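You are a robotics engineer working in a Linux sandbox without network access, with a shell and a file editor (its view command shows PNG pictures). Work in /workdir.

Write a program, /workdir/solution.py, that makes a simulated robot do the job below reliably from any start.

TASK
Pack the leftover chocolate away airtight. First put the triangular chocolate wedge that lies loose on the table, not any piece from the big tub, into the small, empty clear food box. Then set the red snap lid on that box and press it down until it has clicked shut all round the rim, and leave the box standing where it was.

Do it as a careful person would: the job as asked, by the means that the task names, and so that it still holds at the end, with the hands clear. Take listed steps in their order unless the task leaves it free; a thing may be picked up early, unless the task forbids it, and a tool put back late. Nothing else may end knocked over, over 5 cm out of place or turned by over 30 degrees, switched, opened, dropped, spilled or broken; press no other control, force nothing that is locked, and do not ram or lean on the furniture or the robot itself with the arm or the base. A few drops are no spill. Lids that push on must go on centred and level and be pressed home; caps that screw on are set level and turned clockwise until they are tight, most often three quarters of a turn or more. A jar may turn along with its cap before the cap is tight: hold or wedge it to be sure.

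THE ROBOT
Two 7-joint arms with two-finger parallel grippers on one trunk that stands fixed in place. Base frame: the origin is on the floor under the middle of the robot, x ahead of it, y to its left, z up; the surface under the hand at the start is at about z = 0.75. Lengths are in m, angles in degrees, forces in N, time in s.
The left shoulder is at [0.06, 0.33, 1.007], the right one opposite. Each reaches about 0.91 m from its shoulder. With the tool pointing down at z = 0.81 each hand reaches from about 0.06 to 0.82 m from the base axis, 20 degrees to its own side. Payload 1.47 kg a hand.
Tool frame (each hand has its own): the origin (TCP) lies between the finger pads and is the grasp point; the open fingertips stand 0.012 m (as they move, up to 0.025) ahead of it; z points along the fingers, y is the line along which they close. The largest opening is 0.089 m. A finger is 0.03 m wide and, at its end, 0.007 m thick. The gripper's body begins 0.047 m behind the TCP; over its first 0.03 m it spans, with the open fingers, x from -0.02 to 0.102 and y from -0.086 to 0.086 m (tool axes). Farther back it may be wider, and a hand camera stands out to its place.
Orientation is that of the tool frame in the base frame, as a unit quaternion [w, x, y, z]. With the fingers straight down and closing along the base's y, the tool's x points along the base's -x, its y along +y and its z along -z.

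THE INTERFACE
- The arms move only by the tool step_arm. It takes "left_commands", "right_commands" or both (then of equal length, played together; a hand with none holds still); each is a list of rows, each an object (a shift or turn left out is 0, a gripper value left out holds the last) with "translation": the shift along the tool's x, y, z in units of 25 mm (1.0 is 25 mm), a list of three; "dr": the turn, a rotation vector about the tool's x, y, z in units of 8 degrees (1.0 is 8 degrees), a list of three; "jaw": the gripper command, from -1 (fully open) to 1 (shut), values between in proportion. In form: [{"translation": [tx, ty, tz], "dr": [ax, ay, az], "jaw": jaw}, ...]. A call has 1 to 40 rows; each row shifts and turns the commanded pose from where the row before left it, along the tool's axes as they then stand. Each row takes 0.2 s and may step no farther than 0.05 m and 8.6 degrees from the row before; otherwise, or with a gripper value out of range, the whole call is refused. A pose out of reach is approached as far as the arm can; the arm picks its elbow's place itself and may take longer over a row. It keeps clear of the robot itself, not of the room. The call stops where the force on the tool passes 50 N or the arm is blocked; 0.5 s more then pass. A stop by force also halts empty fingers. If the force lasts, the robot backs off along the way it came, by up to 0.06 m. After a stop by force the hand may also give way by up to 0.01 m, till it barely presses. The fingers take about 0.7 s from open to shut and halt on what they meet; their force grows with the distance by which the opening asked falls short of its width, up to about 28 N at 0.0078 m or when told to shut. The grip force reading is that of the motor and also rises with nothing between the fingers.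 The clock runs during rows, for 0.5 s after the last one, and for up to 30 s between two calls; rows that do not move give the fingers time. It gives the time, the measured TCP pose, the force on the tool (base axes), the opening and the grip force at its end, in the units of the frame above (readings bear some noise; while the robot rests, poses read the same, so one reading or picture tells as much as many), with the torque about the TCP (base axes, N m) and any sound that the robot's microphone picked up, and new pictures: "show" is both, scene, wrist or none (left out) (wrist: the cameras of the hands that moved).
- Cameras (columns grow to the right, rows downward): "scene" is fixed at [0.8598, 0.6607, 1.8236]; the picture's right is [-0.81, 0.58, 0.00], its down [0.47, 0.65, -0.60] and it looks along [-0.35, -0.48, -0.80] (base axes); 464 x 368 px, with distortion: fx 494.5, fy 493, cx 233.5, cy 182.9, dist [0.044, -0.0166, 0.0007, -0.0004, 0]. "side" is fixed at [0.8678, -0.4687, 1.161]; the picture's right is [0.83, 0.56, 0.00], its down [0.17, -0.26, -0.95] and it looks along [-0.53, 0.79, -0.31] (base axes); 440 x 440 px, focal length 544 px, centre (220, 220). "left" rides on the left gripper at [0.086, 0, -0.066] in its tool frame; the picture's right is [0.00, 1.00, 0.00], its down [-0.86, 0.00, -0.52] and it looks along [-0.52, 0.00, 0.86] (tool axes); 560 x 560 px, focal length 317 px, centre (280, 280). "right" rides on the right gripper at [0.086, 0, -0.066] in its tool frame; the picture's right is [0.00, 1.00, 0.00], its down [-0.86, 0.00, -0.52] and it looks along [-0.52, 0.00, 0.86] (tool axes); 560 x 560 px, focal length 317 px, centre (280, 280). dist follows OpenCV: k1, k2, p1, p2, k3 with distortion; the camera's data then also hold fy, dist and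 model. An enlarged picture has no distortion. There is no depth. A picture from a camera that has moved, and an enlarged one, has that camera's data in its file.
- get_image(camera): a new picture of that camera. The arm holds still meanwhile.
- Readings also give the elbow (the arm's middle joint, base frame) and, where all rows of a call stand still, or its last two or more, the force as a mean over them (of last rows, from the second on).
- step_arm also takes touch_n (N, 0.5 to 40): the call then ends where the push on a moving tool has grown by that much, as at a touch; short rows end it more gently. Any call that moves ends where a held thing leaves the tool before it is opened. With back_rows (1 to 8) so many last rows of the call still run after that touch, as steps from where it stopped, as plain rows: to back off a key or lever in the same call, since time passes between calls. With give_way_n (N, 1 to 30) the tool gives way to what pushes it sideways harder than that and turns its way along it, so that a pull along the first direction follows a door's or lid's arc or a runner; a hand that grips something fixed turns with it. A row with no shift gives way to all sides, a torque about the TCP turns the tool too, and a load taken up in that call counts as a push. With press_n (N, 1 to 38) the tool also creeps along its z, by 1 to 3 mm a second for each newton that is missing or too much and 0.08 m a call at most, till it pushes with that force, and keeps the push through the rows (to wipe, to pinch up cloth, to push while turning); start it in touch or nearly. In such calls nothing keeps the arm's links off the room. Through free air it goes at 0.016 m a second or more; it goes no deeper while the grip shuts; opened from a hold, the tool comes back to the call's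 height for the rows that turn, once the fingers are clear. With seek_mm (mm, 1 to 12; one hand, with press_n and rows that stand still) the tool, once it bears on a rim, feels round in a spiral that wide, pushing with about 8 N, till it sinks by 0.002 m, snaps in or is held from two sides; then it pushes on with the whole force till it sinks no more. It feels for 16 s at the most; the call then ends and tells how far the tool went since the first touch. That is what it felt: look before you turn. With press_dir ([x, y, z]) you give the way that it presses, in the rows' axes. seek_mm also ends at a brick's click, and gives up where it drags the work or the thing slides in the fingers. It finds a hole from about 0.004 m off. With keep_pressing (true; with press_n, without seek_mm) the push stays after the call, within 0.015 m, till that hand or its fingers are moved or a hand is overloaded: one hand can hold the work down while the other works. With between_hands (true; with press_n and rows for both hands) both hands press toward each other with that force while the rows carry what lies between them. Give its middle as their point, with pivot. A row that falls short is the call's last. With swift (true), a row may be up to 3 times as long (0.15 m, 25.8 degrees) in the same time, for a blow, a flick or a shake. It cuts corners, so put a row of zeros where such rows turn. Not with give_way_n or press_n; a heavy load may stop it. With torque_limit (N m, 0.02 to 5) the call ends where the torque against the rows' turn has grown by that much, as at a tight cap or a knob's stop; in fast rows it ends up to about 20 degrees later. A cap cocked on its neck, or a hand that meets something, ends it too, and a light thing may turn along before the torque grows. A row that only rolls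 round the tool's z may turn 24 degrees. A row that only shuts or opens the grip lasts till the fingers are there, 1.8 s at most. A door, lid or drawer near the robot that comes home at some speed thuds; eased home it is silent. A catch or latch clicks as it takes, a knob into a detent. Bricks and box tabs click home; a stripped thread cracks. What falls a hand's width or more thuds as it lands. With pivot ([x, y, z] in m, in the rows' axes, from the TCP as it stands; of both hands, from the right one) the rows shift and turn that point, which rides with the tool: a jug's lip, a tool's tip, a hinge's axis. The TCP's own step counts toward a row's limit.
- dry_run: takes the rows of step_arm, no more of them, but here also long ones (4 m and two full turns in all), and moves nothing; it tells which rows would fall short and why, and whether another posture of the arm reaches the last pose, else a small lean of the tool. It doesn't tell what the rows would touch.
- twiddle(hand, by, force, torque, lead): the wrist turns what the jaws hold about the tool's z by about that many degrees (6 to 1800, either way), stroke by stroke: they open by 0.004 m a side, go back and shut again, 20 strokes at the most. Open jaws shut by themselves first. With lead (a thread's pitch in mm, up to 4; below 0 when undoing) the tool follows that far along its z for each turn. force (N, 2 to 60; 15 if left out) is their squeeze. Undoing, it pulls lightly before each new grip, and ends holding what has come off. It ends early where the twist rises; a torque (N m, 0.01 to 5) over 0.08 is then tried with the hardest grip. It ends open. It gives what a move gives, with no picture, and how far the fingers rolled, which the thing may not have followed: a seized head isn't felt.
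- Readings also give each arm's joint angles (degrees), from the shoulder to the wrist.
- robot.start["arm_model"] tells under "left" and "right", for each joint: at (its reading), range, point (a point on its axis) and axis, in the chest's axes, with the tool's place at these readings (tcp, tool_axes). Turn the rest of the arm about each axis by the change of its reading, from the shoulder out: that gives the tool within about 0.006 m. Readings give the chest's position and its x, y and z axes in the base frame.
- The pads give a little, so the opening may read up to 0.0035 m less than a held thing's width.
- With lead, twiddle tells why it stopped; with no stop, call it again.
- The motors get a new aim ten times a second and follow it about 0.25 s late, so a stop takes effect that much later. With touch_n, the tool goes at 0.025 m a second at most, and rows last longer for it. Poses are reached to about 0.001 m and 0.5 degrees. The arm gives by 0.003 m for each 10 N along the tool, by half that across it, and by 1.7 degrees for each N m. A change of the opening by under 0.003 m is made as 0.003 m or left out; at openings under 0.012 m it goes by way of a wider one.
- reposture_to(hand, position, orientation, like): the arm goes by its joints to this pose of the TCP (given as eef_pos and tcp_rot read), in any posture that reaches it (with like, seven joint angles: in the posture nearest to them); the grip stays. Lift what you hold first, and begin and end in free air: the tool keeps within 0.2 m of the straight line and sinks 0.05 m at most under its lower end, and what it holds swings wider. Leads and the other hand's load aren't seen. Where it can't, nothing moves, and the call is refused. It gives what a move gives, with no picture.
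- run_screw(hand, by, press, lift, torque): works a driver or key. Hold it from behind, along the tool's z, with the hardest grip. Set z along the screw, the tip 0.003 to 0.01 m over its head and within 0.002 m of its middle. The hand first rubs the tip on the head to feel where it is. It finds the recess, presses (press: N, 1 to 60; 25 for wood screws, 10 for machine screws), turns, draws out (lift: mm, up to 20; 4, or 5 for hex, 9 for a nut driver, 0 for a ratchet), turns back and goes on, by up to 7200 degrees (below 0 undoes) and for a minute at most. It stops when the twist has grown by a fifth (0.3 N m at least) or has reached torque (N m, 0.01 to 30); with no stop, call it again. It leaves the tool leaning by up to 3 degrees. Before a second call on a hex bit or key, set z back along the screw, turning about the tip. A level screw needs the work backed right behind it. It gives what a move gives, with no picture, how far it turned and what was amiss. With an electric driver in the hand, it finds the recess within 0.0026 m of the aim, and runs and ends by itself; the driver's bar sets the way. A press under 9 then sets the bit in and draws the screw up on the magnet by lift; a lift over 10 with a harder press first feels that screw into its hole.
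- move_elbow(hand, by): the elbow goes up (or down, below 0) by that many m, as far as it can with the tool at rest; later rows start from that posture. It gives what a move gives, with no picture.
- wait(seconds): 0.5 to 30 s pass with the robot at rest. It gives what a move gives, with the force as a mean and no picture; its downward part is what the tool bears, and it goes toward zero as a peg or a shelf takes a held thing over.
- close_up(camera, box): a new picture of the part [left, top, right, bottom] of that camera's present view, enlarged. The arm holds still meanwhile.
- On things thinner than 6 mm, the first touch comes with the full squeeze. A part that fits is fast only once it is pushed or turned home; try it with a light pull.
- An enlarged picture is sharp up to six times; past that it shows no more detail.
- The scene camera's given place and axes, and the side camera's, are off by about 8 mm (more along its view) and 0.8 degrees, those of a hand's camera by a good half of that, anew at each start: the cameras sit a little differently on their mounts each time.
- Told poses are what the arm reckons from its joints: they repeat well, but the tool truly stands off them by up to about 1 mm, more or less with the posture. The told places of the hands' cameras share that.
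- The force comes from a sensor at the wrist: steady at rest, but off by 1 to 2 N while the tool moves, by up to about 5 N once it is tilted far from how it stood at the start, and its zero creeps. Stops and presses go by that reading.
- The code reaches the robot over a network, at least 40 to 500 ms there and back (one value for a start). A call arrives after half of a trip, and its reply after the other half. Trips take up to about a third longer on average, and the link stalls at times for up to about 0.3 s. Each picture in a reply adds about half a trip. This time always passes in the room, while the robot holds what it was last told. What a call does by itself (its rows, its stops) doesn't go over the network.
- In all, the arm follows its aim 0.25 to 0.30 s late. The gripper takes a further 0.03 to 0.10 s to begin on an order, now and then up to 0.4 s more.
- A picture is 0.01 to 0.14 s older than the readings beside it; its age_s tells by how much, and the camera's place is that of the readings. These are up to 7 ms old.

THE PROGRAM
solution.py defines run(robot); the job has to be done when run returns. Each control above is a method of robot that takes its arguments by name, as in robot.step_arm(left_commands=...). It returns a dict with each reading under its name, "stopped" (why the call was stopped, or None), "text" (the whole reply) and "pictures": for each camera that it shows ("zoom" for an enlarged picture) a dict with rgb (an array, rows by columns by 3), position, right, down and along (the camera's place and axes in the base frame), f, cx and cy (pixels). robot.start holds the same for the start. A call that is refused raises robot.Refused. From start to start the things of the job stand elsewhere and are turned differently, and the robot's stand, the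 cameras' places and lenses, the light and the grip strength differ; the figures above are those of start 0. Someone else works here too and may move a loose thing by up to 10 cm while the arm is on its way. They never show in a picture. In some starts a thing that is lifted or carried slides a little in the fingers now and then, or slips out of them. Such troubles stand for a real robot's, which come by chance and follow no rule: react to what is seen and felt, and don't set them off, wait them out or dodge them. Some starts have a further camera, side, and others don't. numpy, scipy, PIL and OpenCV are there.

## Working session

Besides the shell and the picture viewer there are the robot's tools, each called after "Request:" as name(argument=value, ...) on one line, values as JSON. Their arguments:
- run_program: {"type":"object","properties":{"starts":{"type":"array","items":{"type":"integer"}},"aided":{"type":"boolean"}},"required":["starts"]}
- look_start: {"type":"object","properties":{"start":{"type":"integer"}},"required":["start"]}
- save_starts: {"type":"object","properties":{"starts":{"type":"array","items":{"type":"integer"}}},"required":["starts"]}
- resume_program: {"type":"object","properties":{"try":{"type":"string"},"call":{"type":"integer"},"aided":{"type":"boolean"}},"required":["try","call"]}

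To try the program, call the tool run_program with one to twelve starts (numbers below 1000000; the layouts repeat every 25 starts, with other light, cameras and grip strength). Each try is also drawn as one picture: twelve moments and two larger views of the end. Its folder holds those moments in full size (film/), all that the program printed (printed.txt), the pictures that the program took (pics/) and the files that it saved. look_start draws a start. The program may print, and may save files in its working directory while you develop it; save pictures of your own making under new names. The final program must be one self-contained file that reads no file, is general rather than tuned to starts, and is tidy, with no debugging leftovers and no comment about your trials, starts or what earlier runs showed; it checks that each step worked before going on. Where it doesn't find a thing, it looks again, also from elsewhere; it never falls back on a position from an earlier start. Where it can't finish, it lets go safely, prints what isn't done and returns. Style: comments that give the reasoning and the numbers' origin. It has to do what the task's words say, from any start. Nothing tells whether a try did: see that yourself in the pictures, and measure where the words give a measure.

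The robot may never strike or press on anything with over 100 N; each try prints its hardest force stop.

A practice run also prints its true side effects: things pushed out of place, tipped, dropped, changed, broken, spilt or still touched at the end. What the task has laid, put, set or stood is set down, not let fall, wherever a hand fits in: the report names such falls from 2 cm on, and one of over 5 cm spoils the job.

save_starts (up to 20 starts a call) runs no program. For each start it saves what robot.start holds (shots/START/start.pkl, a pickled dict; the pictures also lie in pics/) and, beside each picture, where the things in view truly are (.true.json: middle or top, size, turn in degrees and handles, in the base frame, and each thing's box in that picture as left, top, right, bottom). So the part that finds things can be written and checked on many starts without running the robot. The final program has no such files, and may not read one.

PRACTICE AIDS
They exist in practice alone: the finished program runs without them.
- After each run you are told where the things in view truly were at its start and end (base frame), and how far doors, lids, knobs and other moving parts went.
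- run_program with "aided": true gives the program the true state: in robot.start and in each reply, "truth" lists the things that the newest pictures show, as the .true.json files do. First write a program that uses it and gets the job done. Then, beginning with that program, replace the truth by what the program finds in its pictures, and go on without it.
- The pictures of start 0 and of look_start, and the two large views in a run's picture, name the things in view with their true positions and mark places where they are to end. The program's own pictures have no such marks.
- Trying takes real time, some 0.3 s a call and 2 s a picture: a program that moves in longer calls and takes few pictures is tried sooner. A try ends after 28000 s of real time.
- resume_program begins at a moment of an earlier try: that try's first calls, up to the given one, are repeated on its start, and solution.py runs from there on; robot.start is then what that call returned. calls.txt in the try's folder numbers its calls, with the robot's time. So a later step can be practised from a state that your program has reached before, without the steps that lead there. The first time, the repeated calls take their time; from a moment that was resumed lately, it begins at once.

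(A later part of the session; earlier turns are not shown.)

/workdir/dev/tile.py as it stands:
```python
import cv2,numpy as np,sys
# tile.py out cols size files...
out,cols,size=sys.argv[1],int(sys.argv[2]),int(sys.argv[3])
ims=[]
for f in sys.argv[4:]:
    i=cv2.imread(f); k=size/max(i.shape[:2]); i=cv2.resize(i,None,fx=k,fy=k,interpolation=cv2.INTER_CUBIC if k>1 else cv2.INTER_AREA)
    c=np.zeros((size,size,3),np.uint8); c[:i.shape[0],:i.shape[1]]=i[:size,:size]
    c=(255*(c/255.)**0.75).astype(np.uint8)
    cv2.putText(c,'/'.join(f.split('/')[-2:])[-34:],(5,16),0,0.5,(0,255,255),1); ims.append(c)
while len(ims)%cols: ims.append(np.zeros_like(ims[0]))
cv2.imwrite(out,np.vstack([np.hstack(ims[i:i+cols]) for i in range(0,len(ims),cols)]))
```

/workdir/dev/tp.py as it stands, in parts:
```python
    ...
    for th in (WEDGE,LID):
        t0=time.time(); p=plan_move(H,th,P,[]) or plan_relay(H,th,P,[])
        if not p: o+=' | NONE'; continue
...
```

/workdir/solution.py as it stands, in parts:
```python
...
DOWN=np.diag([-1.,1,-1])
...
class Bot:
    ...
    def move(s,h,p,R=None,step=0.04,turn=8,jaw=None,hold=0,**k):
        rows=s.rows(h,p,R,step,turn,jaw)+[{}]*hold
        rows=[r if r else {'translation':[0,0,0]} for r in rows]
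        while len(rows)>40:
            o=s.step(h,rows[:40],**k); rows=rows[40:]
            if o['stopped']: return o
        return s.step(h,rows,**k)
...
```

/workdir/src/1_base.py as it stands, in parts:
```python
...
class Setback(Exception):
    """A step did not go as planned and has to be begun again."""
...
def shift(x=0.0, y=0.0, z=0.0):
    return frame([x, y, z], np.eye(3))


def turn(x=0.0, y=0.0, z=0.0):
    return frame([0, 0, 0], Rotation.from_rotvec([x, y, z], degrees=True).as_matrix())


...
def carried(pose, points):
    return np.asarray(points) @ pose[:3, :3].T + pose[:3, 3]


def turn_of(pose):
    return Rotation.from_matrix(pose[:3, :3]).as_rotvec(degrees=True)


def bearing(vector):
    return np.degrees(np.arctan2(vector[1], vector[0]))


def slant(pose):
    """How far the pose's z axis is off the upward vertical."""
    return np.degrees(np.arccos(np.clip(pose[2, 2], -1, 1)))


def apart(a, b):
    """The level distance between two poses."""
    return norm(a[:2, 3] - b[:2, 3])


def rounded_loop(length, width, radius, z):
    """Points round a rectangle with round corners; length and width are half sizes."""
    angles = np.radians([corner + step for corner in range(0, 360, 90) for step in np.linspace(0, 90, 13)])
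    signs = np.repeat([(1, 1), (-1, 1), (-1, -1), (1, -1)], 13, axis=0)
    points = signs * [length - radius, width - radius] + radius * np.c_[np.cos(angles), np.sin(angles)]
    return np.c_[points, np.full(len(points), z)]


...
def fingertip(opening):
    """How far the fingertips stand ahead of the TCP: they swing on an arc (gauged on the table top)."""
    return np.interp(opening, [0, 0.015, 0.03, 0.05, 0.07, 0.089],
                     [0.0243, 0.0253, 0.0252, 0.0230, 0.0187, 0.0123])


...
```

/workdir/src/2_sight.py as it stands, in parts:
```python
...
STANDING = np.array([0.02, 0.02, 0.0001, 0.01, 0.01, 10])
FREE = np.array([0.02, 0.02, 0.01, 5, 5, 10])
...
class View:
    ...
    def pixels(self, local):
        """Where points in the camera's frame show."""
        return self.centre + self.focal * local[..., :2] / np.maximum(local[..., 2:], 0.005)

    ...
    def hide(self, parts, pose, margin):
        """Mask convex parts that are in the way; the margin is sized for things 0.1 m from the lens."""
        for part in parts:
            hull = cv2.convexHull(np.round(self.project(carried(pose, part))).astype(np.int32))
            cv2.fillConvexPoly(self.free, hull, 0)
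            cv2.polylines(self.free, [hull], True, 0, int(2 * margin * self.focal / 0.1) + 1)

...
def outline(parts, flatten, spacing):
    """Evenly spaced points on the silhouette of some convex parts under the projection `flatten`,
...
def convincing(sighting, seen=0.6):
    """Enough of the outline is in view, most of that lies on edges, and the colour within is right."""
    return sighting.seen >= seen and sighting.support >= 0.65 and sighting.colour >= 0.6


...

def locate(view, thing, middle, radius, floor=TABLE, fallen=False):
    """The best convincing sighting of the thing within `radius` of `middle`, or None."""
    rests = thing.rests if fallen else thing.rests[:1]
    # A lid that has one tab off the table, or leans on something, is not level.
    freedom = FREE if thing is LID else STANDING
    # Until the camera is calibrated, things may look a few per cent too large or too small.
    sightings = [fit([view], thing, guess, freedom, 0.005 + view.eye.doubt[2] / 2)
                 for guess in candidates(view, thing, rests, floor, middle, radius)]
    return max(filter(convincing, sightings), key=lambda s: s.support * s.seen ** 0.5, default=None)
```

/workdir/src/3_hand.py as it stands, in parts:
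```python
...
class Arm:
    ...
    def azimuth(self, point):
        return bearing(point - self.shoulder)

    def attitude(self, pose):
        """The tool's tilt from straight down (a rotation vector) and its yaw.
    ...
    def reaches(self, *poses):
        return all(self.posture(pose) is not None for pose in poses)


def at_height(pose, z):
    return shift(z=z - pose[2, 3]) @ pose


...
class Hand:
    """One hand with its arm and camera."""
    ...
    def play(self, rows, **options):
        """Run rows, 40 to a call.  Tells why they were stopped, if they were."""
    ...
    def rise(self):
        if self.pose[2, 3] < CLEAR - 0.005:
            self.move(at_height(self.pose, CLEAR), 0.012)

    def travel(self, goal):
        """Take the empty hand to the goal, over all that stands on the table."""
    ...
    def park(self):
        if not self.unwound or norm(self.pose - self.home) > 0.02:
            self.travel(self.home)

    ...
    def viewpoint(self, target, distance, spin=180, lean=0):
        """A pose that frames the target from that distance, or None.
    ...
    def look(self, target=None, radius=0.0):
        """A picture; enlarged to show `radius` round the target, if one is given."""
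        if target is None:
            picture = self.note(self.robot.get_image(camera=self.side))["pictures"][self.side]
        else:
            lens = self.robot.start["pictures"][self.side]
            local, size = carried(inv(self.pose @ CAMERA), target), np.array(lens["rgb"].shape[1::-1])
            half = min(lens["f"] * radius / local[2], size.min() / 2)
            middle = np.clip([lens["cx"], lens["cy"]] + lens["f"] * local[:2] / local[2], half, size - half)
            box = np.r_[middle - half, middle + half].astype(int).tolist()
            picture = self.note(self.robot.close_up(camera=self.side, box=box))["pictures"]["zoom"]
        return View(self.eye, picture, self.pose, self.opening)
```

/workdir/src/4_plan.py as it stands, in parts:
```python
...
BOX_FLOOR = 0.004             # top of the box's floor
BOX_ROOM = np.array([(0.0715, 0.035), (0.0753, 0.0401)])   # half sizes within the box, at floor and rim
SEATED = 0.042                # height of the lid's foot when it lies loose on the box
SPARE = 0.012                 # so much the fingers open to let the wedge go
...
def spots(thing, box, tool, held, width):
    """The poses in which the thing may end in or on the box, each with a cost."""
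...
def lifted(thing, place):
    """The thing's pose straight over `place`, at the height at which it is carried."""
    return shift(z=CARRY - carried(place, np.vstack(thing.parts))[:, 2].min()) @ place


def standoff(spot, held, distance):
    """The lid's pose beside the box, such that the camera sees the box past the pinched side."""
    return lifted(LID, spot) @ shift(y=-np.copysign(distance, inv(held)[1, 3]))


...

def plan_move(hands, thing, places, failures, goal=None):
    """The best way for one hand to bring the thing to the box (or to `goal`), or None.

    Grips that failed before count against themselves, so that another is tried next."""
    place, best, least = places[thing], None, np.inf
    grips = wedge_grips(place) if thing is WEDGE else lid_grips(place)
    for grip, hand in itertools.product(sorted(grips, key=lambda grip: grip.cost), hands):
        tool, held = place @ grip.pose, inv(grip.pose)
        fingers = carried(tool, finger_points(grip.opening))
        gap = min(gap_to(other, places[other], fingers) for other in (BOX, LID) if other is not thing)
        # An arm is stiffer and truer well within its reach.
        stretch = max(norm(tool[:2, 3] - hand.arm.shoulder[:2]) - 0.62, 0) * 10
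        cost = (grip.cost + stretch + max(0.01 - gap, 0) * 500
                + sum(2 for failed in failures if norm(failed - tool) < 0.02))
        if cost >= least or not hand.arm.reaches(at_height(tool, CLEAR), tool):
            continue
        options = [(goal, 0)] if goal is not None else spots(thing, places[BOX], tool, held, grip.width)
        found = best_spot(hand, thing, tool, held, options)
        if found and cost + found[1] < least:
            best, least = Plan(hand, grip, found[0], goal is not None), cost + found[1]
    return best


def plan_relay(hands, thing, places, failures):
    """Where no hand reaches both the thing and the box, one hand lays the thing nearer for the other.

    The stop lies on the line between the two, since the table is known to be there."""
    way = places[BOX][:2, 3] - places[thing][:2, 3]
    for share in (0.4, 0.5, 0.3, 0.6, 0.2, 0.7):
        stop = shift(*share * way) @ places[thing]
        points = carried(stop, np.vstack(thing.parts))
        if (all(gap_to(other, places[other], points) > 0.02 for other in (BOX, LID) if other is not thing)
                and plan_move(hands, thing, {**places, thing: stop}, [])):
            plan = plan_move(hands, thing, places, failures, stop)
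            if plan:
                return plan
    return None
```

```bash
cd /workdir && python - <<'E'
s=open('src/4_plan.py').read()
a=s.index('def standoff('); b=s.index('def plan_move(')
s=s[:a]+'''def standoff(hand, spot, held):
    """A tool pose beside the box from which the camera sees the box past the lid's pinched side, or None.

    Rolling the lid as well opens the same view with less reach."""
    side = np.sign(inv(held)[1, 3])
    for distance, roll in ((0.055, 0), (0.04, 0), (0.035, 12), (0.028, 22)):
        tool = lifted(LID, spot @ shift(y=-side * distance) @ turn(x=-side * roll)) @ inv(held)
        if hand.arm.reaches(tool):
            return tool
    return None


def strain(hand, tool):
    """A cost for poses near the end of the arm's reach or of the wrist's turn."""
    roll = hand.arm.attitude(tool)[3] - hand.arm.azimuth(tool[:3, 3]) - 180
    return max(norm(tool[:2, 3] - hand.arm.shoulder[:2]) - 0.62, 0) * 10 + max(abs(roll) - 110, 0) / 40


def best_spot(hand, thing, tool, held, options):
    """The cheapest of the options that the hand reaches from the pose `tool`, and its cost, or None."""
    def cost(option):
        """Half a turn of the wrist costs as much as 8 degrees of tilt."""
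        end = option[0] @ inv(held)
        return option[1] + strain(hand, end) + abs(hand.arm.attitude(end)[3] - hand.arm.attitude(tool)[3]) / 180

    for spot, extra in sorted(options, key=cost):
        if (hand.arm.reaches(lifted(thing, spot) @ inv(held), spot @ inv(held))
                and (thing is WEDGE or standoff(hand, spot, held) is not None)):
            return spot, cost((spot, extra))
    return None


'''+s[b:]
s=s.replace('''        # An arm is stiffer and truer well within its reach.
        stretch = max(norm(tool[:2, 3] - hand.arm.shoulder[:2]) - 0.62, 0) * 10
        cost = (grip.cost + stretch + max''','''        cost = (grip.cost + strain(hand, tool) + max''')
open('src/4_plan.py','w').write(s)
E
cat > src/5_job.py <<'E'


# ----------------------------------------------------------------------------------------- the job

ATTEMPTS = 14
ROAM = 0.13   # someone may move a thing by 0.1 m, and a dropped thing slides a little
# Points of the table to look down on: (hand, x, y, spin).  The first two see all that the hands reach,
# the others see it again from elsewhere.
STATIONS = ((0, 0.58, 0.33, 180), (1, 0.58, -0.12, 180), (1, 0.62, 0.08, 150), (0, 0.62, 0.12, 210),
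            (0, 0.55, 0.55, 150), (1, 0.5, -0.35, 210), (0, 0.45, 0.2, 120), (1, 0.42, 0.0, 240))


def top_of(thing, place):
    return carried(place, [0, 0, thing.top])


class Job:
    def __init__(self, robot):
        self.hands = [Hand(robot, side) for side in ("left", "right")]
        self.hand = self.hands[0]
        self.places = {}       # where each thing was last seen
        self.failures = []     # tool poses at which a grip failed
        self.source = None     # where the thing in the hand was taken from
        self.fallen = False    # whether the wedge may lie other than on its face
        self.packed = self.shut = False

    def use(self, hand):
        """One hand works at a time."""
        for other in self.hands:
            if other is not hand:
                other.park()
        self.hand = hand

    # ---- finding things

    def view_of(self, target, distance, spin=180, lean=0, radius=0.0):
        """A picture of the target, or None if the working hand cannot look at it so."""
        pose = self.hand.viewpoint(target, distance, spin, lean)
        if pose is None:
            return None
        self.hand.travel(pose)
        return self.hand.look(target if radius else None, radius)

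    def find(self, view, thing, middle, radius):
        """Search a picture for the thing on the table; the lid may also lie on the box."""
        floors = (TABLE, TABLE + SEATED) if thing is LID and self.packed else (TABLE,)
        for floor in floors:
            sighting = locate(view, thing, middle, radius, floor, self.fallen)
            if sighting:
                return sighting
        return None

    def survey(self, *things):
        """Look over the table till all these things have a known place."""
        for index, x, y, spin in STATIONS:
            missing = [thing for thing in things if thing not in self.places]
            if not missing:
                return
            self.use(self.hands[index])
            view = self.view_of(np.array([x, y, TABLE]), 0.45, spin)
            for thing in missing if view else []:
                sighting = self.find(view, thing, (x, y), 0.3)
                # A thing that is partly hidden or cut off may be fitted the wrong way round.
                if sighting and sighting.seen > 0.85:
                    self.places[thing] = sighting.pose
        for thing in things:
            if thing not in self.places:
                raise Setback(f"the {thing.name} is nowhere to be seen")

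    def inspect(self, thing):
        """Look at the thing from close by, and follow it if it has been moved."""
        for distance, spin in ((0.28, 180), (0.33, 150), (0.33, 210)):
            target = top_of(thing, self.places[thing])
            view = self.view_of(target, distance, spin)
            sighting = view and self.find(view, thing, target, ROAM)
            if sighting:
                self.places[thing] = sighting.pose
                if sighting.seen > 0.85:
                    return view, sighting
        del self.places[thing]
        raise Setback(f"the {thing.name} is not where it was seen")

    def confirm(self, view, thing, tolerance):
        """Refine the thing's place in a close picture; it must still be where it was."""
        sighting = fit([view], thing, self.places[thing], FREE if thing is LID else STANDING)
        moved = norm(carried(sighting.pose, thing.parts[0]) - carried(self.places[thing], thing.parts[0]), axis=1).max()
        if not convincing(sighting, 0.3) or moved > tolerance:
            raise Setback(f"the {thing.name} has moved")
        self.places[thing] = sighting.pose

    def calibrate(self):
        """Find the working camera's true place: only with that do views of the box from three sides agree."""
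        eye = self.hand.eye
        view, sighting = self.inspect(BOX)
        views = [view]
        for spin, lean in ((110, 20), (250, 20)):
            eye.mount = sighting.mount
            view = self.view_of(top_of(BOX, sighting.pose), 0.24, spin, lean, 0.115)
            if view:
                views.append(view)
                sighting = fit(views, BOX, sighting.pose, STANDING, 0.011)
                if not convincing(sighting):
                    break
        if len(views) < 2 or not convincing(sighting):
            eye.mount = np.eye(4)
            raise Setback("the views of the box do not agree")
        eye.mount, eye.doubt, self.places[BOX] = sighting.mount, CALIBRATED, sighting.pose

    # ---- taking and leaving

    def plan(self, thing, hands):
        return (plan_move(hands, thing, self.places, self.failures)
                or plan_relay(hands, self.hands, thing, self.places, self.failures))

    def take(self, thing):
        """Pick the thing up and lift it to the carrying height.  Returns the plan for it."""
        self.survey(BOX, LID, thing)
        plan = self.plan(thing, self.hands)
        if not plan:
            self.places.clear()
            raise Setback(f"no hand can bring the {thing.name} to the box")
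        hand = plan.hand
        self.use(hand)
        if hand.eye.doubt is MOUNTED:
            self.calibrate()
        self.inspect(thing)
        plan = self.plan(thing, [hand])
        if not plan:
            raise Setback(f"the {thing.name} is out of the {hand.side} hand's reach")
        grip = plan.grip
        hand.grip(grip.opening)
        hand.travel(shift(z=0.045) @ self.places[thing] @ grip.pose)
        self.confirm(hand.look(), thing, 0.008)

        tool = self.places[thing] @ grip.pose
        self.failures.append(tool)
        hand.move(shift(z=0.028 if thing is WEDGE else 0.01) @ tool, 0.008)
        if thing is WEDGE:
            hand.feel(tool)
        else:
            hand.feel(shift(z=-0.003) @ tool, 0.001)
        # On the lid, a finger that missed the panel stands 3.7 mm higher, on the border.
        if not -0.0025 < hand.pose[2, 3] - tool[2, 3] < (0.008 if thing is WEDGE else 0.0025):
            raise Setback(f"the fingers did not get down round the {thing.name}")
        self.confirm(hand.look(), thing, 0.005)
        hand.grip(0)
        if abs(hand.opening - grip.width) > (0.008 if thing is WEDGE else 0.004):
            hand.grip(grip.opening)
            raise Setback(f"the grip on the {thing.name} is wrong")
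        self.source = self.places[thing]
        hand.load = Load(thing, inv(hand.pose) @ self.source, hand.opening)
        hand.move(lifted(thing, self.source) @ inv(hand.load.pose), 0.008)
        self.failures.pop()
        return plan

    def look_past_load(self):
        """A picture that tells how the load now sits in the fingers, with the load masked out."""
        hand = self.hand
        view, (thing, held, width) = hand.look(), hand.load
        for reach in (0.005, 0.012):
            sighting = fit([view], thing, hand.pose @ held, FREE, reach)
            if convincing(sighting, 0.3):
                hand.load = Load(thing, inv(hand.pose) @ sighting.pose, width)
                view.hide(thing.parts, sighting.pose, 0.002)
                return view
        raise Setback(f"the {thing.name} has shifted too far in the fingers")

    def aim(self, spot):
        """Carry the load up to the box and see both in one picture.  Returns where the load is to go."""
        hand, thing = self.hand, self.hand.load.thing
        for _ in range(4):
            held = hand.load.pose
            tool = lifted(thing, spot) @ inv(held) if thing is WEDGE else standoff(hand, spot, held)
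            if tool is None:
                break
            hand.move(tool)
            view = self.look_past_load()
            sighting = fit([view], BOX, self.places[BOX], STANDING)
            if not convincing(sighting, 0.25):
                sighting = locate(view, BOX, self.places[BOX][:2, 3], ROAM, seen=0.25)
            if not sighting:
                break
            moved, self.places[BOX] = apart(sighting.pose, self.places[BOX]), sighting.pose
            _, held, width = hand.load
            found = best_spot(hand, thing, hand.pose, held, spots(thing, sighting.pose, hand.pose, held, width))
            if not found:
                break
            spot = found[0]
            if moved < 0.008:
                return spot
        del self.places[BOX]
        raise Setback("the box is no longer in sight or in reach")

    def let_go(self):
        """Open the fingers just enough, after easing off the touch, and draw them out upward."""
        hand, (thing, held, width) = self.hand, self.hand.load
        hand.move(shift(z=0.0007) @ hand.pose)
        self.places[thing], hand.load = hand.pose @ held, None
        hand.grip(width + SPARE)
        hand.move(shift(z=0.01) @ hand.pose, 0.003)
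        hand.rise()

    def set_down(self, place):
        """Lay the load on the table."""
        hand, (thing, held, _) = self.hand, self.hand.load
        hand.move(at_height(hand.pose, max(hand.pose[2, 3], (lifted(thing, place) @ inv(held))[2, 3])), 0.008)
        hand.move(lifted(thing, place) @ inv(held))
        hand.feel(shift(z=-0.006) @ place @ inv(held))
        self.let_go()

    # ---- the three steps

    def pack_wedge(self):
        plan = self.take(WEDGE)
        if plan.relay:
            return self.set_down(plan.spot)
        hand, spot = self.hand, plan.spot
        for _ in range(3):
            spot = self.aim(spot)
            held = hand.load.pose
            hand.move(lifted(WEDGE, spot) @ inv(held))
            hand.feel(shift(z=-0.005) @ spot @ inv(held))
            # Stopped higher, it has met a wall or the rim.
            if (hand.pose @ held)[2, 3] - spot[2, 3] < 0.005:
                self.let_go()
                return self.check_wedge()
            hand.move(at_height(hand.pose, (lifted(WEDGE, spot) @ inv(held))[2, 3]), 0.008)
        raise Setback("the wedge does not go into the box")

    def check_wedge(self):
        """Look into the box."""
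        view, box = self.inspect(BOX)
        sighting = locate(view, WEDGE, box.pose[:2, 3], 0.07, TABLE + BOX_FLOOR, fallen=True)
        self.packed = bool(sighting) and all(np.abs((inv(box.pose) @ sighting.pose)[:2, 3]) < BOX_ROOM[0])

    def lay_lid(self):
        plan = self.take(LID)
        if plan.relay:
            return self.set_down(plan.spot)
        hand, spot = self.hand, plan.spot
        for _ in range(5):
            spot = self.aim(spot)
            hand.move(lifted(LID, spot) @ inv(hand.load.pose))
            self.look_past_load()
            held = hand.load.pose
            hand.move(lifted(LID, spot) @ inv(held))
            hand.feel(shift(z=-0.002) @ spot @ inv(held), 0.0012)
            self.look_past_load()
            if seated(hand.pose @ hand.load.pose):
                self.let_go()
                return self.inspect(LID)
            hand.move(at_height(hand.pose, (lifted(LID, spot) @ inv(held))[2, 3]), 0.005)
        raise Setback("the lid does not go onto the box")

    def press_lid(self):
        """Press the middle of the panel with the shut fingers, then each end, where the tabs are."""
        clicks = sum(hand.clicks for hand in self.hands)
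        for along, force in ((0, 18), (0.045, 14), (-0.045, 14)):
            self.press(along, force)
        self.shut = sum(hand.clicks for hand in self.hands) > clicks
        self.inspect(LID)

    def press(self, along, force):
        point = carried(self.places[LID], [along, 0, PANEL])
        for back, hand in itertools.product((0, 12, 24), sorted(self.hands, key=lambda hand: hand is not self.hand)):
            tool = (shift(*point) @ turn(z=hand.arm.azimuth(point)) @ turn(y=-back) @ turn(z=180) @ DOWN
                    @ shift(z=-fingertip(0)))
            if hand.arm.reaches(at_height(tool, CLEAR), tool):
                break
        else:
            raise Setback("no hand reaches the lid")
        self.use(hand)
        hand.grip(0)
        hand.travel(shift(z=0.035) @ tool)
        self.confirm(hand.look(), LID, 0.01)
        hand.move(shift(z=0.012) @ tool, 0.008)
        if not hand.feel(shift(z=-0.005) @ tool, 0.001):
            raise Setback("the lid is not under the fingers")
        hand.play([STILL] * 8, press_n=force, press_dir=(-tool[2, :3]).tolist())
        hand.play([row(tool, shift(z=0.005) @ tool)] * 5)

    def recover(self):
        """After a setback: lay down what is still held, and get clear."""
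        if self.hand.load:
            self.set_down(self.source)
        self.hand.rise()

    def work(self):
        for _ in range(ATTEMPTS):
            try:
                self.recover()
                if not self.packed:
                    self.pack_wedge()
                elif LID not in self.places or not seated(self.places[LID]):
                    self.lay_lid()
                else:
                    self.press_lid()
            except Setback as setback:
                print(f"Setback: {setback}.")
            if self.shut:
                break


def seated(lid):
    """Whether the lid is down round the rim: with its skirt on the rim it would lie 9 mm higher."""
    heights = carried(lid, rounded_loop(*LID_SIZE, 0))[:, 2] - TABLE - SEATED
    return np.abs(heights).max() < 0.004


def run(robot):
    job = Job(robot)
    job.work()
    job.hand.park()
    print("Done." if job.shut else "Not done.")
E
python - <<'E'
s=open('/workdir/src/4_plan.py').read()
s=s.replace("def plan_relay(hands, thing, places, failures):","def plan_relay(givers, takers, thing, places, failures):").replace("and plan_move(hands, thing, {**places","and plan_move(takers, thing, {**places").replace("plan = plan_move(hands, thing, places, failures, stop)","plan = plan_move(givers, thing, places, failures, stop)")
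open('/workdir/src/4_plan.py','w').write(s)
s=open('/workdir/src/2_sight.py').read()
s=s.replace("floor=TABLE, fallen=False):","floor=TABLE, fallen=False, seen=0.6):").replace("return max(filter(convincing, sightings), key","return max((s for s in sightings if convincing(s, seen)), key")
open('/workdir/src/2_sight.py','w').write(s)
s=open('/workdir/dev/tp.py').read().replace("plan_relay(H,th","plan_relay(H,H,th"); open('/workdir/dev/tp.py','w').write(s)
E
cat > dev/debug.py <<'E'


# ======================================================================= development only
import pickle, sys, traceback
_D = dict(truth={}, n=0, t=0, depth=0, verbose=VERBOSE)
_NAME = {BOX: 'food box', LID: 'lid', WEDGE: 'chocolate wedge'}
_log = open('log.txt', 'w')
def _say(*a, loud=False):
    print(*a, file=_log, flush=True)
    if loud or _D['verbose']: print(*a)
_note = Hand.note
def note(self, reply):
    tr = reply.get('truth') or []
    for t in (tr if isinstance(tr, list) else tr.get('things', [])):
        old = _D['truth'].get(t['name'])
        if old and not self.load and norm(np.subtract(old['centre'], t['centre'])) > 0.012 and _D.get('held') != t['name']:
            _say(f"   TRUTH t={reply['t']} {t['name']} {old['centre']} {old['yaw']} -> {t['centre']} {t['yaw']} tilt {t['tilt']}", loud=True)
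        _D['truth'][t['name']] = t
    if self.load: _D['held'] = _NAME[self.load.thing]
    elif tr: _D['held'] = None
    _D['t'] = reply['t']; _D['reply'] = reply
    if reply.get('heard'): _say(f"   heard t={reply['t']} {reply['heard']}")
    return _note(self, reply)
Hand.note = note
_look = Hand.look
def look(self, *a):
    v = _look(self, *a); _D['n'] += 1; v.n = _D['n']
    pic = list(_D['reply']['pictures'].values())[0]
    pickle.dump(dict(pic=pic, tool=self.pose, opening=self.opening, mount=self.eye.mount, doubt=self.eye.doubt, gain=self.eye.gain,
                     truth=dict(_D['truth']), load=self.load and (self.load.thing.name, self.load.pose)), open(f'v{v.n:02d}.pkl', 'wb'))
    return v
Hand.look = look
def _err(thing, s):
    o = f"{thing.name} seen {s.seen:.2f} sup {s.support:.2f} col {s.colour:.2f} at {np.round(s.pose[:3, 3], 4)} yaw {bearing(s.pose[:3, 0]):.1f} tilt {slant(s.pose):.1f}"
    t = _D['truth'].get(_NAME[thing])
    if t:
        c = carried(s.pose, {BOX: [0, 0, 0.0305], LID: [0, 0, 0.0183], WEDGE: [0.0073, 0.003, 0.0113]}[thing])
        o += f" err {np.round(1000 * (c - t['centre']), 1)} {(bearing(s.pose[:3, 0]) - t['yaw'] + 90) % 180 - 90:.1f} truetilt {t['tilt']}"
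    return o
def _draw(view, thing, s):
    f = f'o{view.n:02d}.png'
    im = getattr(view, 'im', None)
    if im is None:
        im = view.im = (255 * (np.clip(view.rgb, 0, 255)[..., ::-1] / 255) ** 0.8).astype(np.uint8).copy(); im[view.free == 0] //= 2
    if s:
        rel = inv(view.told @ s.mount) @ s.pose
        for q in view.pixels(carried(rel, outline(thing.parts, lambda p: view.pixels(carried(rel, p)), 0.003)[0])):
            cv2.circle(im, tuple(np.round(q).astype(int).tolist()), 1, (0, 255, 0) if convincing(s, 0.25) else (255, 0, 255), -1)
    cv2.imwrite(f.replace('png', 'jpg'), im)
_fit, _locate = fit, locate
def fit(views, thing, *a, **k):
    s = _fit(views, thing, *a, **k)
    if not _D['depth']:
        _say(f" v{views[-1].n} {sys._getframe(1).f_code.co_name[:9]}", _err(thing, s), f"mount {np.round(1000 * s.mount[:3, 3], 1)} {np.round(turn_of(s.mount), 2)}" if len(views) > 1 else '')
        _draw(views[-1], thing, s)
    return s
def locate(view, thing, *a, **k):
    _D['depth'] += 1
    s = _locate(view, thing, *a, **k)
    _D['depth'] -= 1
    _say(f" v{view.n} locate", _err(thing, s) if s else thing.name + ' NONE'); _draw(view, thing, s)
    return s
_feel = Hand.feel
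def feel(self, goal, *a, **k):
    r = _feel(self, goal, *a, **k)
    _say(f"  feel {r} t={_D['t']} z {self.pose[2, 3]:.4f} short {1000 * (self.pose[2, 3] - goal[2, 3]):.1f} F {_D['reply'][self.side + '_wrist_force']} w {self.opening}")
    return r
Hand.feel = feel
_Setback_init = Setback.__init__
def _si(self, *a):
    _Setback_init(self, *a); _say(f"  SETBACK t={_D['t']} after v{_D['n']}", *a, loud=True)
Setback.__init__ = _si
for _name in ('take', 'let_go', 'press', 'set_down'):
    def _wrap(f, name):
        def g(self, *a, **k):
            _say(f"{name} t={_D['t']} {self.hand.side}", *[getattr(x, 'name', x) for x in a if not isinstance(x, np.ndarray)]); return f(self, *a, **k)
        return g
    setattr(Job, _name, _wrap(getattr(Job, _name), _name))
_run = run
def run(robot):
    _run(robot); _say(f"end t={_D['t']} pictures {_D['n']}", loud=True)
E
cat > dev/build.sh <<'E'
#!/bin/bash
# build.sh [0|1]: with the development wrapper (quiet / verbose); no argument: the final program
cd /workdir; cat src/[1-5]_*.py > solution.py
if [ -n "$1" ]; then echo "VERBOSE = $1" >> solution.py; cat dev/debug.py >> solution.py; fi
E
chmod +x dev/build.sh; dev/build.sh 1; export OMP_NUM_THREADS=1 OPENBLAS_NUM_THREADS=1; python dev/tp.py | cut -c1-170
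```

```text
 0 | l w0.058 c0.0 yaw   45-> 110 j4  79 123 j7 -119  -48  0.1s gap 7.7 | l w0.012 c0.0 yaw   90-> 190 j4  92 115 j7  -55   36  0.1s
 1 | l w0.058 c0.0 yaw  175-> 259 j4 102 111 j7  -18   89  0.1s gap 7.7 | l w0.012 c0.0 yaw   90-> 159 j4  74 111 j7  -49   -6  0.2s
 2 | l w0.058 c0.0 yaw  165-> 218 j4 106  56 j7   10   62  0.3s gap 7.7 | r w0.012 c0.0 yaw   90-> 118 j4  95  50 j7  103   93  0.2s
 3 | l w0.058 c2.0 yaw  141-> 188 j4  95  56 j7  -49   49  0.9s gap 7.3 | r w0.012 c0.0 yaw   90->  98 j4 130  71 j7  106  106  0.1s
 4 | l w0.058 c0.0 yaw  168-> 199 j4  93 127 j7   -4   36  0.1s gap 7.7 | l w0.012 c0.0 yaw   90->  99 j4  79 133 j7  -50  -62  0.1s
 5 | l w0.058 c0.0 yaw  126-> 129 j4  78 124 j7  -39  -30  0.1s gap 7.7 | l w0.012 c0.0 yaw   90-> 209 j4  89 115 j7  -54   53  0.1s
 6 | l w0.058 c0.0 yaw  197-> 261 j4  89 109 j7   26  108  0.1s gap 7.3 | r w0.012 c0.0 yaw   90-> 171 j4 127  89 j7  109   47  0.1s
 7 | l w0.058 c0.0 yaw  204-> 193 j4  90 111 j7   34   45  0.1s gap 7.7 | r w0.012 c0.0 yaw  270-> 273 j4 140 104 j7  -72  -52  0.1s
 8 | l w0.058 c0.0 yaw  194-> 198 j4 125  67 j7   -4   25  0.1s gap 7.7 | l w0.012 c0.0 yaw   90->  98 j4  57  81 j7  -52  -74  0.2s
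 9 | l w0.058 c0.0 yaw  239-> 191 j4 124 103 j7   58   28  0.1s gap 7.7 | r w0.012 c0.0 yaw  270-> 271 j4 102  47 j7  -73  -47  0.2s
10 | l w0.058 c0.0 yaw  128-> 171 j4 106  96 j7  -57    5  0.1s gap 7.7 | l w0.012 c0.0 yaw   90->  71 j4  94 106 j7  -56  -96  0.1s
11 | l w0.058 c0.0 yaw   85-> 150 j4 131  96 j7  -91  -23  0.1s gap 7.7 | l w0.012 c0.5 yaw  270-> 230 j4  53  99 j7  130   52  0.3s
12 | l w0.058 c0.0 yaw  102-> 192 j4 108 125 j7  -72   48  0.1s gap 7.7 | r w0.012 c0.0 yaw  270-> 272 j4 105 102 j7  -70  -51  0.0s
13 | l w0.058 c0.0 yaw  108-> 111 j4 124 143 j7  -35  -63  0.4s gap 7.7 | l w0.012 c0.0 yaw   90-> 191 j4  81 138 j7  -44   23  0.2s
14 | l w0.058 c0.0 yaw  241-> 176 j4  83 116 j7   85   31  0.3s gap 7.7 | r w0.012 c0.0 yaw  270-> 256 j4 114  97 j7  -76  -39  0.1s
15 | l w0.049 c0.0 yaw   98-> 114 j4 124 125 j7  -81  -52  0.3s gap 3.4 | l w0.012 c0.0 yaw   90-> 184 j4  89 120 j7  -54   22  0.2s
16 | l w0.058 c0.0 yaw  140-> 117 j4  43  82 j7  -48  -45  0.1s gap 7.7 | l w0.012 c0.0 yaw  270-> 197 j4  55  88 j7  128   32  0.3s
17 | l w0.058 c0.0 yaw  242-> 282 j4  80 101 j7   42  115  0.1s gap 7.3 | l w0.012 c0.0 yaw   90-> 192 j4  92  95 j7  -55   28  0.1s
18 | l w0.058 c0.0 yaw  249-> 200 j4  95  74 j7  105   41  0.4s gap 7.7 | l w0.012 c0.0 yaw   90-> 100 j4  62  85 j7  -39  -57  0.3s
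19 | l w0.058 c0.0 yaw  105-> 144 j4 120 112 j7  -69  -11  0.1s gap 7.7 | r w0.012 c0.0 yaw  270-> 224 j4 119  76 j7  -79    1  0.1s
20 | l w0.058 c0.0 yaw  120-> 154 j4  91 123 j7  -52   -1  0.1s gap 7.7 | r w0.012 c0.0 yaw  270-> 234 j4 124  84 j7  -66   -5  0.1s
21 | l w0.058 c0.0 yaw  208-> 220 j4 104 114 j7   26   56  0.1s gap 7.7 | l w0.012 c0.0 yaw   90-> 120 j4  76 119 j7  -49  -41  0.2s
22 | l w0.058 c0.0 yaw  178-> 258 j4 111  99 j7   -0   95  0.1s gap 7.7 | l w0.012 c0.0 yaw   90-> 158 j4  58  98 j7  -52   -1  0.2s
23 | l w0.058 c0.0 yaw  169->  89 j4 109 108 j7   -6  -59  0.1s gap 7.7 | l w0.012 c0.0 yaw   90-> 169 j4  88 102 j7  -32   25  0.1s
24 | l w0.058 c0.0 yaw  210-> 132 j4  73 106 j7   34  -27  0.1s gap 7.7 | r w0.012 c0.0 yaw  270-> 212 j4  96  46 j7  -67   12  0.1s
```

Request:
run_program(starts=[7], aided=true)

```text
start 7: the program crashed; ended at 9 s after 5 calls; force stops 0; side effects: none; picture: runs/025_start7/film.png
truly, at the start (base frame, m): chocolate wedge middle [0.677, 0.218, 0.761], turned -1.0 degrees; food box middle [0.524, 0.045, 0.78], turned 93.0 degrees; lid middle [0.495, -0.2, 0.768], turned -90.0 degrees
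truly, at the end (base frame, m): chocolate wedge middle [0.677, 0.218, 0.761], turned -1.0 degrees; food box middle [0.524, 0.045, 0.78], turned 93.0 degrees; lid middle [0.495, -0.2, 0.768], turned -90.0 degrees
take t=0.0 left wedge
Traceback (most recent call last):
  File "solution.py", line 1221, in run
    _run(robot); _say(f"end t={_D['t']} pictures {_D['n']}", loud=True)
    ~~~~^^^^^^^
  File "solution.py", line 1137, in run
    job.work()
    ~~~~~~~~^^
  File "solution.py", line 1118, in work
    self.pack_wedge()
    ~~~~~~~~~~~~~~~^^
  File "solution.py", line 1039, in pack_wedge
    plan = self.take(WEDGE)
  File "solution.py", line 1216, in g
    _say(f"{name} t={_D['t']} {self.hand.side}", *[getattr(x, 'name', x) for x in a if not isinstance(x, np.ndarray)]); return f(self, *a, **k)
                                                                                                                               ~^^^^^^^^^^^^^^^
  File "solution.py", line 942, in take
    self.survey(BOX, LID, thing)
    ~~~~~~~~~~~^^^^^^^^^^^^^^^^^
  File "solution.py", line 885, in survey
    view = self.view_of(np.array([x, y, TABLE]), 0.45, spin)
  File "solution.py", line 867, in view_of
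    return self.hand.look(target if radius else None, radius)
           ~~~~~~~~~~~~~~^^^^^^^^^^^^^^^^^^^^^^^^^^^^^^^^^^^^
  File "solution.py", line 1167, in look
    v = _look(self, *a); _D['n'] += 1; v.n = _D['n']
  File "solution.py", line 674, in look
    picture = self.note(self.robot.get_image(camera=self.side))["pictures"][self.side]
              ~~~~~~~~~^^^^^^^^^^^^^^^^^^^^^^^^^^^^^^^^^^^^^^^^
  File "solution.py", line 1161, in note
    _D['t'] = reply['t']; _D['reply'] = reply
              ~~~~~^^^^^
KeyError: 't'
```

```bash
cd /workdir && python - <<'E'
s=open('src/3_hand.py').read()
s=s.replace('self.note(self.robot.get_image(camera=self.side))["pictures"]','self.robot.get_image(camera=self.side)["pictures"]').replace('self.note(self.robot.close_up(camera=self.side, box=box))["pictures"]','self.robot.close_up(camera=self.side, box=box)["pictures"]')
open('src/3_hand.py','w').write(s)
s=open('dev/debug.py').read()
a=s.index('_note = Hand.note'); b=s.index('_look = Hand.look')
s=s[:a]+'''def _see(reply):
    tr = reply.get('truth') or []
    for t in (tr if isinstance(tr, list) else tr.get('things', [])):
        old = _D['truth'].get(t['name'])
        if old and norm(np.subtract(old['centre'], t['centre'])) > 0.012 and t['name'] not in _D.get('held', ()):
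            _say(f"   TRUTH t={_D['t']} {t['name']} {old['centre']} {old['yaw']} -> {t['centre']} {t['yaw']} tilt {t['tilt']}", loud=True)
        _D['truth'][t['name']] = t
    if tr: _D['held'] = set()
    for h in _D.get('hands', ()):
        if h.load: _D.setdefault('held', set()).add(_NAME[h.load.thing])
    _D['t'] = reply.get('t', _D['t']); _D['reply'] = reply
    if reply.get('heard'): _say(f"   heard t={_D['t']} {reply['heard']}", loud='snap' not in str(reply['heard']))
    return reply
class _Spy:
    def __init__(self, robot): self.r = robot; self.start = _see(robot.start); self.Refused = robot.Refused
    def __getattr__(self, name): return lambda **k: _see(getattr(self.r, name)(**k))
_init = Job.__init__
def init(self, robot):
    _init(self, robot); _D['hands'] = self.hands
Job.__init__ = init
'''+s[b:]
s=s.replace("_run(robot);","_run(_Spy(robot));")
open('dev/debug.py','w').write(s)
E
dev/build.sh 1
```

```text
(no output)
```

Request:
run_program(starts=[7], aided=true)

```text
start 7: the program ran to its end; ended at 200 s after 113 calls; force stops 0; side effects: none; picture: runs/026_start7/film.png
truly, at the start (base frame, m): chocolate wedge middle [0.677, 0.218, 0.761], turned -1.0 degrees; food box middle [0.524, 0.045, 0.78], turned 93.0 degrees; lid middle [0.495, -0.2, 0.768], turned -90.0 degrees
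truly, at the end (base frame, m): chocolate wedge middle [0.534, 0.038, 0.765], turned -12.0 degrees; food box middle [0.526, 0.046, 0.78], turned 94.0 degrees
 tilt 0.3 err [-0.6  1.1  0.1] 0.0 truetilt 0 
  feel True t=106.8 z 0.7979 short 2.4 F [0.3, 0.1, 1.0] w 0.0275
 v16 confirm lid seen 0.71 sup 0.98 col 1.00 at [ 0.4945 -0.1987  0.7491] yaw 89.9 tilt 0.3 err [-0.5  1.3 -0.6] -0.1 truetilt 0 
   TRUTH t=108.3 lid [0.496, -0.2, 0.768] -90.0 -> [0.495, -0.2, 0.845] -90.0 tilt 0
 v17 look_past lid seen 0.54 sup 0.99 col 0.97 at [0.5803 0.0491 0.8261] yaw 93.3 tilt 0.3 err [ 0.4  1.  -0.6] 0.3 truetilt 1 
 v17 aim box seen 0.43 sup 1.00 col 1.00 at [0.5236 0.0459 0.75  ] yaw 93.6 tilt 0.0 err [-0.4  0.9  0.5] 0.6 truetilt 0 
 v18 look_past lid seen 0.54 sup 0.99 col 1.00 at [0.5229 0.0458 0.8246] yaw 93.8 tilt 0.2 err [-0.1  1.8 -1.1] -0.2 truetilt 0 
  feel True t=124.9 z 0.8497 short 11.1 F [0.0, -0.2, 0.7] w 0.0122
 v19 look_past lid seen 0.55 sup 0.99 col 0.99 at [0.5245 0.046  0.8012] yaw 93.3 tilt 0.6 err [-0.6  1.2 -0.5] 0.3 truetilt 1 
 v20 look_past lid seen 0.55 sup 0.99 col 0.95 at [0.5784 0.0497 0.8243] yaw 93.8 tilt 0.4 err [-0.5  1.7 -1.4] -0.2 truetilt 0 
 v20 aim box seen 0.41 sup 1.00 col 1.00 at [0.5237 0.0454 0.75  ] yaw 93.5 tilt 0.0 err [-0.3  0.4  0.5] 0.5 truetilt 0 
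 v21 look_past lid seen 0.54 sup 0.99 col 1.00 at [0.523  0.0453 0.8255] yaw 93.3 tilt 0.1 err [-0.   1.2 -0.2] 0.3 truetilt 0 
  feel True t=140.4 z 0.8407 short 2.1 F [0.2, -0.1, 0.8] w 0.0122
 v22 look_past lid seen 0.55 sup 0.99 col 0.99 at [0.5244 0.045  0.7917] yaw 93.6 tilt 0.1 err [-0.6  1.1 -1. ] -0.4 truetilt 1 
let_go t=140.4 right
 v23 locate lid NONE
 v23 locate lid seen 0.94 sup 1.00 col 1.00 at [0.5238 0.045  0.7934] yaw 93.7 tilt 0.8 err [-1.3  0.8  0.7] -0.3 truetilt 0
press t=148.5 right 0 18
 v24 confirm lid seen 0.80 sup 1.00 col 1.00 at [0.5243 0.0448 0.7922] yaw 93.6 tilt 0.5 err [-0.8  0.7 -0.5] -0.4 truetilt 0 
  feel True t=159.2 z 0.8397 short 3.7 F [0.0, -0.1, 0.9] w 0.0
   heard t=161.4 snap
press t=163.0 right 0.045 14
 v25 confirm lid seen 0.73 sup 0.99 col 0.93 at [0.5251 0.0466 0.7911] yaw 93.6 tilt 0.3 err [-0.9  1.5  0.4] -0.4 truetilt 0 
  feel True t=174.1 z 0.8387 short 3.7 F [0.2, -0.2, 0.8] w 0.0
press t=177.8 right -0.045 14
 v26 confirm lid seen 0.71 sup 1.00 col 0.95 at [0.5254 0.0468 0.7911] yaw 94.0 tilt 0.4 err [-0.7  0.8  0.4] 0.0 truetilt 0 
  feel True t=188.7 z 0.8385 short 5.0 F [-0.4, -0.6, 1.3] w 0.0
 v27 locate lid NONE
 v27 locate lid seen 0.95 sup 1.00 col 1.00 at [0.5255 0.0474 0.7921] yaw 93.8 tilt 0.6 err [-0.5  1.2  1.4] -0.2 truetilt 0
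Done.
end t=199.9 pictures 27
```

```bash
cd /workdir && head -32 runs/026_start7/log.txt | cut -c1-210; cd runs/026_start7; python ../../dev/tile.py ../../view/a.png 4 400 o0{4,5,6,7,8,9}.jpg o1{0,5,6,7,8,9}.jpg
```

```text
take t=0.0 left wedge
 v1 locate box seen 0.75 sup 1.00 col 1.00 at [0.53   0.0407 0.75  ] yaw 93.7 tilt 0.0 err [ 6.  -4.3  0.5] 0.7 truetilt 0
 v1 locate lid NONE
 v1 locate wedge seen 1.00 sup 0.88 col 0.95 at [0.6765 0.2135 0.75  ] yaw -0.7 tilt 0.0 err [ 6.8 -1.6  0.3] 0.3 truetilt 0
 v2 locate box seen 1.00 sup 0.93 col 0.97 at [0.5223 0.0366 0.75  ] yaw 93.7 tilt 0.0 err [-1.7 -8.4  0.5] 0.7 truetilt 0
 v2 locate lid seen 1.00 sup 1.00 col 1.00 at [ 0.4945 -0.2012  0.7497] yaw 90.3 tilt 0.3 err [-0.5 -1.1  0. ] 0.3 truetilt 0
 v3 locate box seen 1.00 sup 1.00 col 1.00 at [0.5283 0.0398 0.75  ] yaw 93.7 tilt 0.0 err [ 4.3 -5.2  0.5] 0.7 truetilt 0
 v4 calibrate box seen 1.00 sup 1.00 col 1.00 at [0.5231 0.0452 0.75  ] yaw 93.6 tilt 0.0 err [-0.9  0.2  0.5] 0.6 truetilt 0 mount [-1.8  6.7 -2.9] [-0.37 -0.25 -0.01]
 v5 calibrate box seen 1.00 sup 0.94 col 0.92 at [0.5234 0.0452 0.75  ] yaw 93.3 tilt 0.0 err [-0.6  0.2  0.5] 0.3 truetilt 0 mount [-3.2  7.  -2.7] [-0.27 -0.08  0.37]
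 v6 locate wedge seen 1.00 sup 0.98 col 0.91 at [0.6686 0.2149 0.75  ] yaw -0.9 tilt 0.0 err [-1.  -0.2  0.3] 0.1 truetilt 0
 v7 confirm wedge seen 1.00 sup 1.00 col 0.96 at [0.6689 0.2152 0.75  ] yaw -1.3 tilt 0.0 err [-0.7  0.1  0.3] -0.3 truetilt 0 
  feel False t=45.7 z 0.7753 short -0.0 F [-0.1, 0.3, -0.3] w 0.0781
 v8 confirm wedge seen 1.00 sup 1.00 col 0.99 at [0.669  0.2153 0.7501] yaw -1.0 tilt 0.0 err [-0.6  0.1  0.4] -0.0 truetilt 0 
   TRUTH t=47.4 chocolate wedge [0.677, 0.219, 0.761] -1.0 -> [0.677, 0.219, 0.836] -1.0 tilt 0
 v9 look_past wedge seen 0.62 sup 1.00 col 0.98 at [0.5205 0.0362 0.8254] yaw -11.9 tilt 1.4 err [-2.5 -0.2 -0.5] 0.1 truetilt 0 
 v9 aim box seen 0.60 sup 0.86 col 0.98 at [0.5229 0.045  0.75  ] yaw 93.4 tilt 0.0 err [-1.1  0.   0.5] 0.4 truetilt 0 
  feel True t=64.6 z 0.7794 short 3.6 F [0.1, 0.3, 0.1] w 0.0573
let_go t=64.6 left
 v10 locate box seen 1.00 sup 0.99 col 1.00 at [0.5233 0.0453 0.75  ] yaw 93.3 tilt 0.0 err [-0.7  0.3  0.5] 0.3 truetilt 0
 v10 locate wedge seen 1.00 sup 0.99 col 0.88 at [0.5228 0.0357 0.754 ] yaw -11.8 tilt 0.0 err [-0.4  1.2  0.3] 0.2 truetilt 0
take t=73.4 left lid
 v11 locate box seen 1.00 sup 1.00 col 1.00 at [0.5241 0.0447 0.75  ] yaw 93.7 tilt 0.0 err [ 0.1 -0.3  0.5] 0.7 truetilt 0
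 v12 calibrate box seen 1.00 sup 0.92 col 0.95 at [0.5233 0.0457 0.75  ] yaw 93.7 tilt 0.0 err [-0.7  0.7  0.5] 0.7 truetilt 0 mount [-0.7 -0.4 -3.5] [-0.   -0.28 -0.02]
 v13 calibrate box seen 1.00 sup 0.94 col 0.95 at [0.5234 0.0461 0.75  ] yaw 93.6 tilt 0.0 err [-0.6  1.1  0.5] 0.6 truetilt 0 mount [-1.7 -0.1 -3.5] [ 0.07 -0.17  0.05]
 v14 locate lid seen 1.00 sup 1.00 col 1.00 at [ 0.4941 -0.199   0.7515] yaw 90.1 tilt 0.5 err [-0.9  0.8  1.8] 0.1 truetilt 0
 v15 confirm lid seen 0.86 sup 0.99 col 1.00 at [ 0.4944 -0.1988  0.7498] yaw 90.0 tilt 0.3 err [-0.6  1.1  0.1] 0.0 truetilt 0 
  feel True t=106.8 z 0.7979 short 2.4 F [0.3, 0.1, 1.0] w 0.0275
 v16 confirm lid seen 0.71 sup 0.98 col 1.00 at [ 0.4945 -0.1987  0.7491] yaw 89.9 tilt 0.3 err [-0.5  1.3 -0.6] -0.1 truetilt 0 
   TRUTH t=108.3 lid [0.496, -0.2, 0.768] -90.0 -> [0.495, -0.2, 0.845] -90.0 tilt 0
 v17 look_past lid seen 0.54 sup 0.99 col 0.97 at [0.5803 0.0491 0.8261] yaw 93.3 tilt 0.3 err [ 0.4  1.  -0.6] 0.3 truetilt 1 
 v17 aim box seen 0.43 sup 1.00 col 1.00 at [0.5236 0.0459 0.75  ] yaw 93.6 tilt 0.0 err [-0.4  0.9  0.5] 0.6 truetilt 0 
 v18 look_past lid seen 0.54 sup 0.99 col 1.00 at [0.5229 0.0458 0.8246] yaw 93.8 tilt 0.2 err [-0.1  1.8 -1.1] -0.2 truetilt 0 
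```

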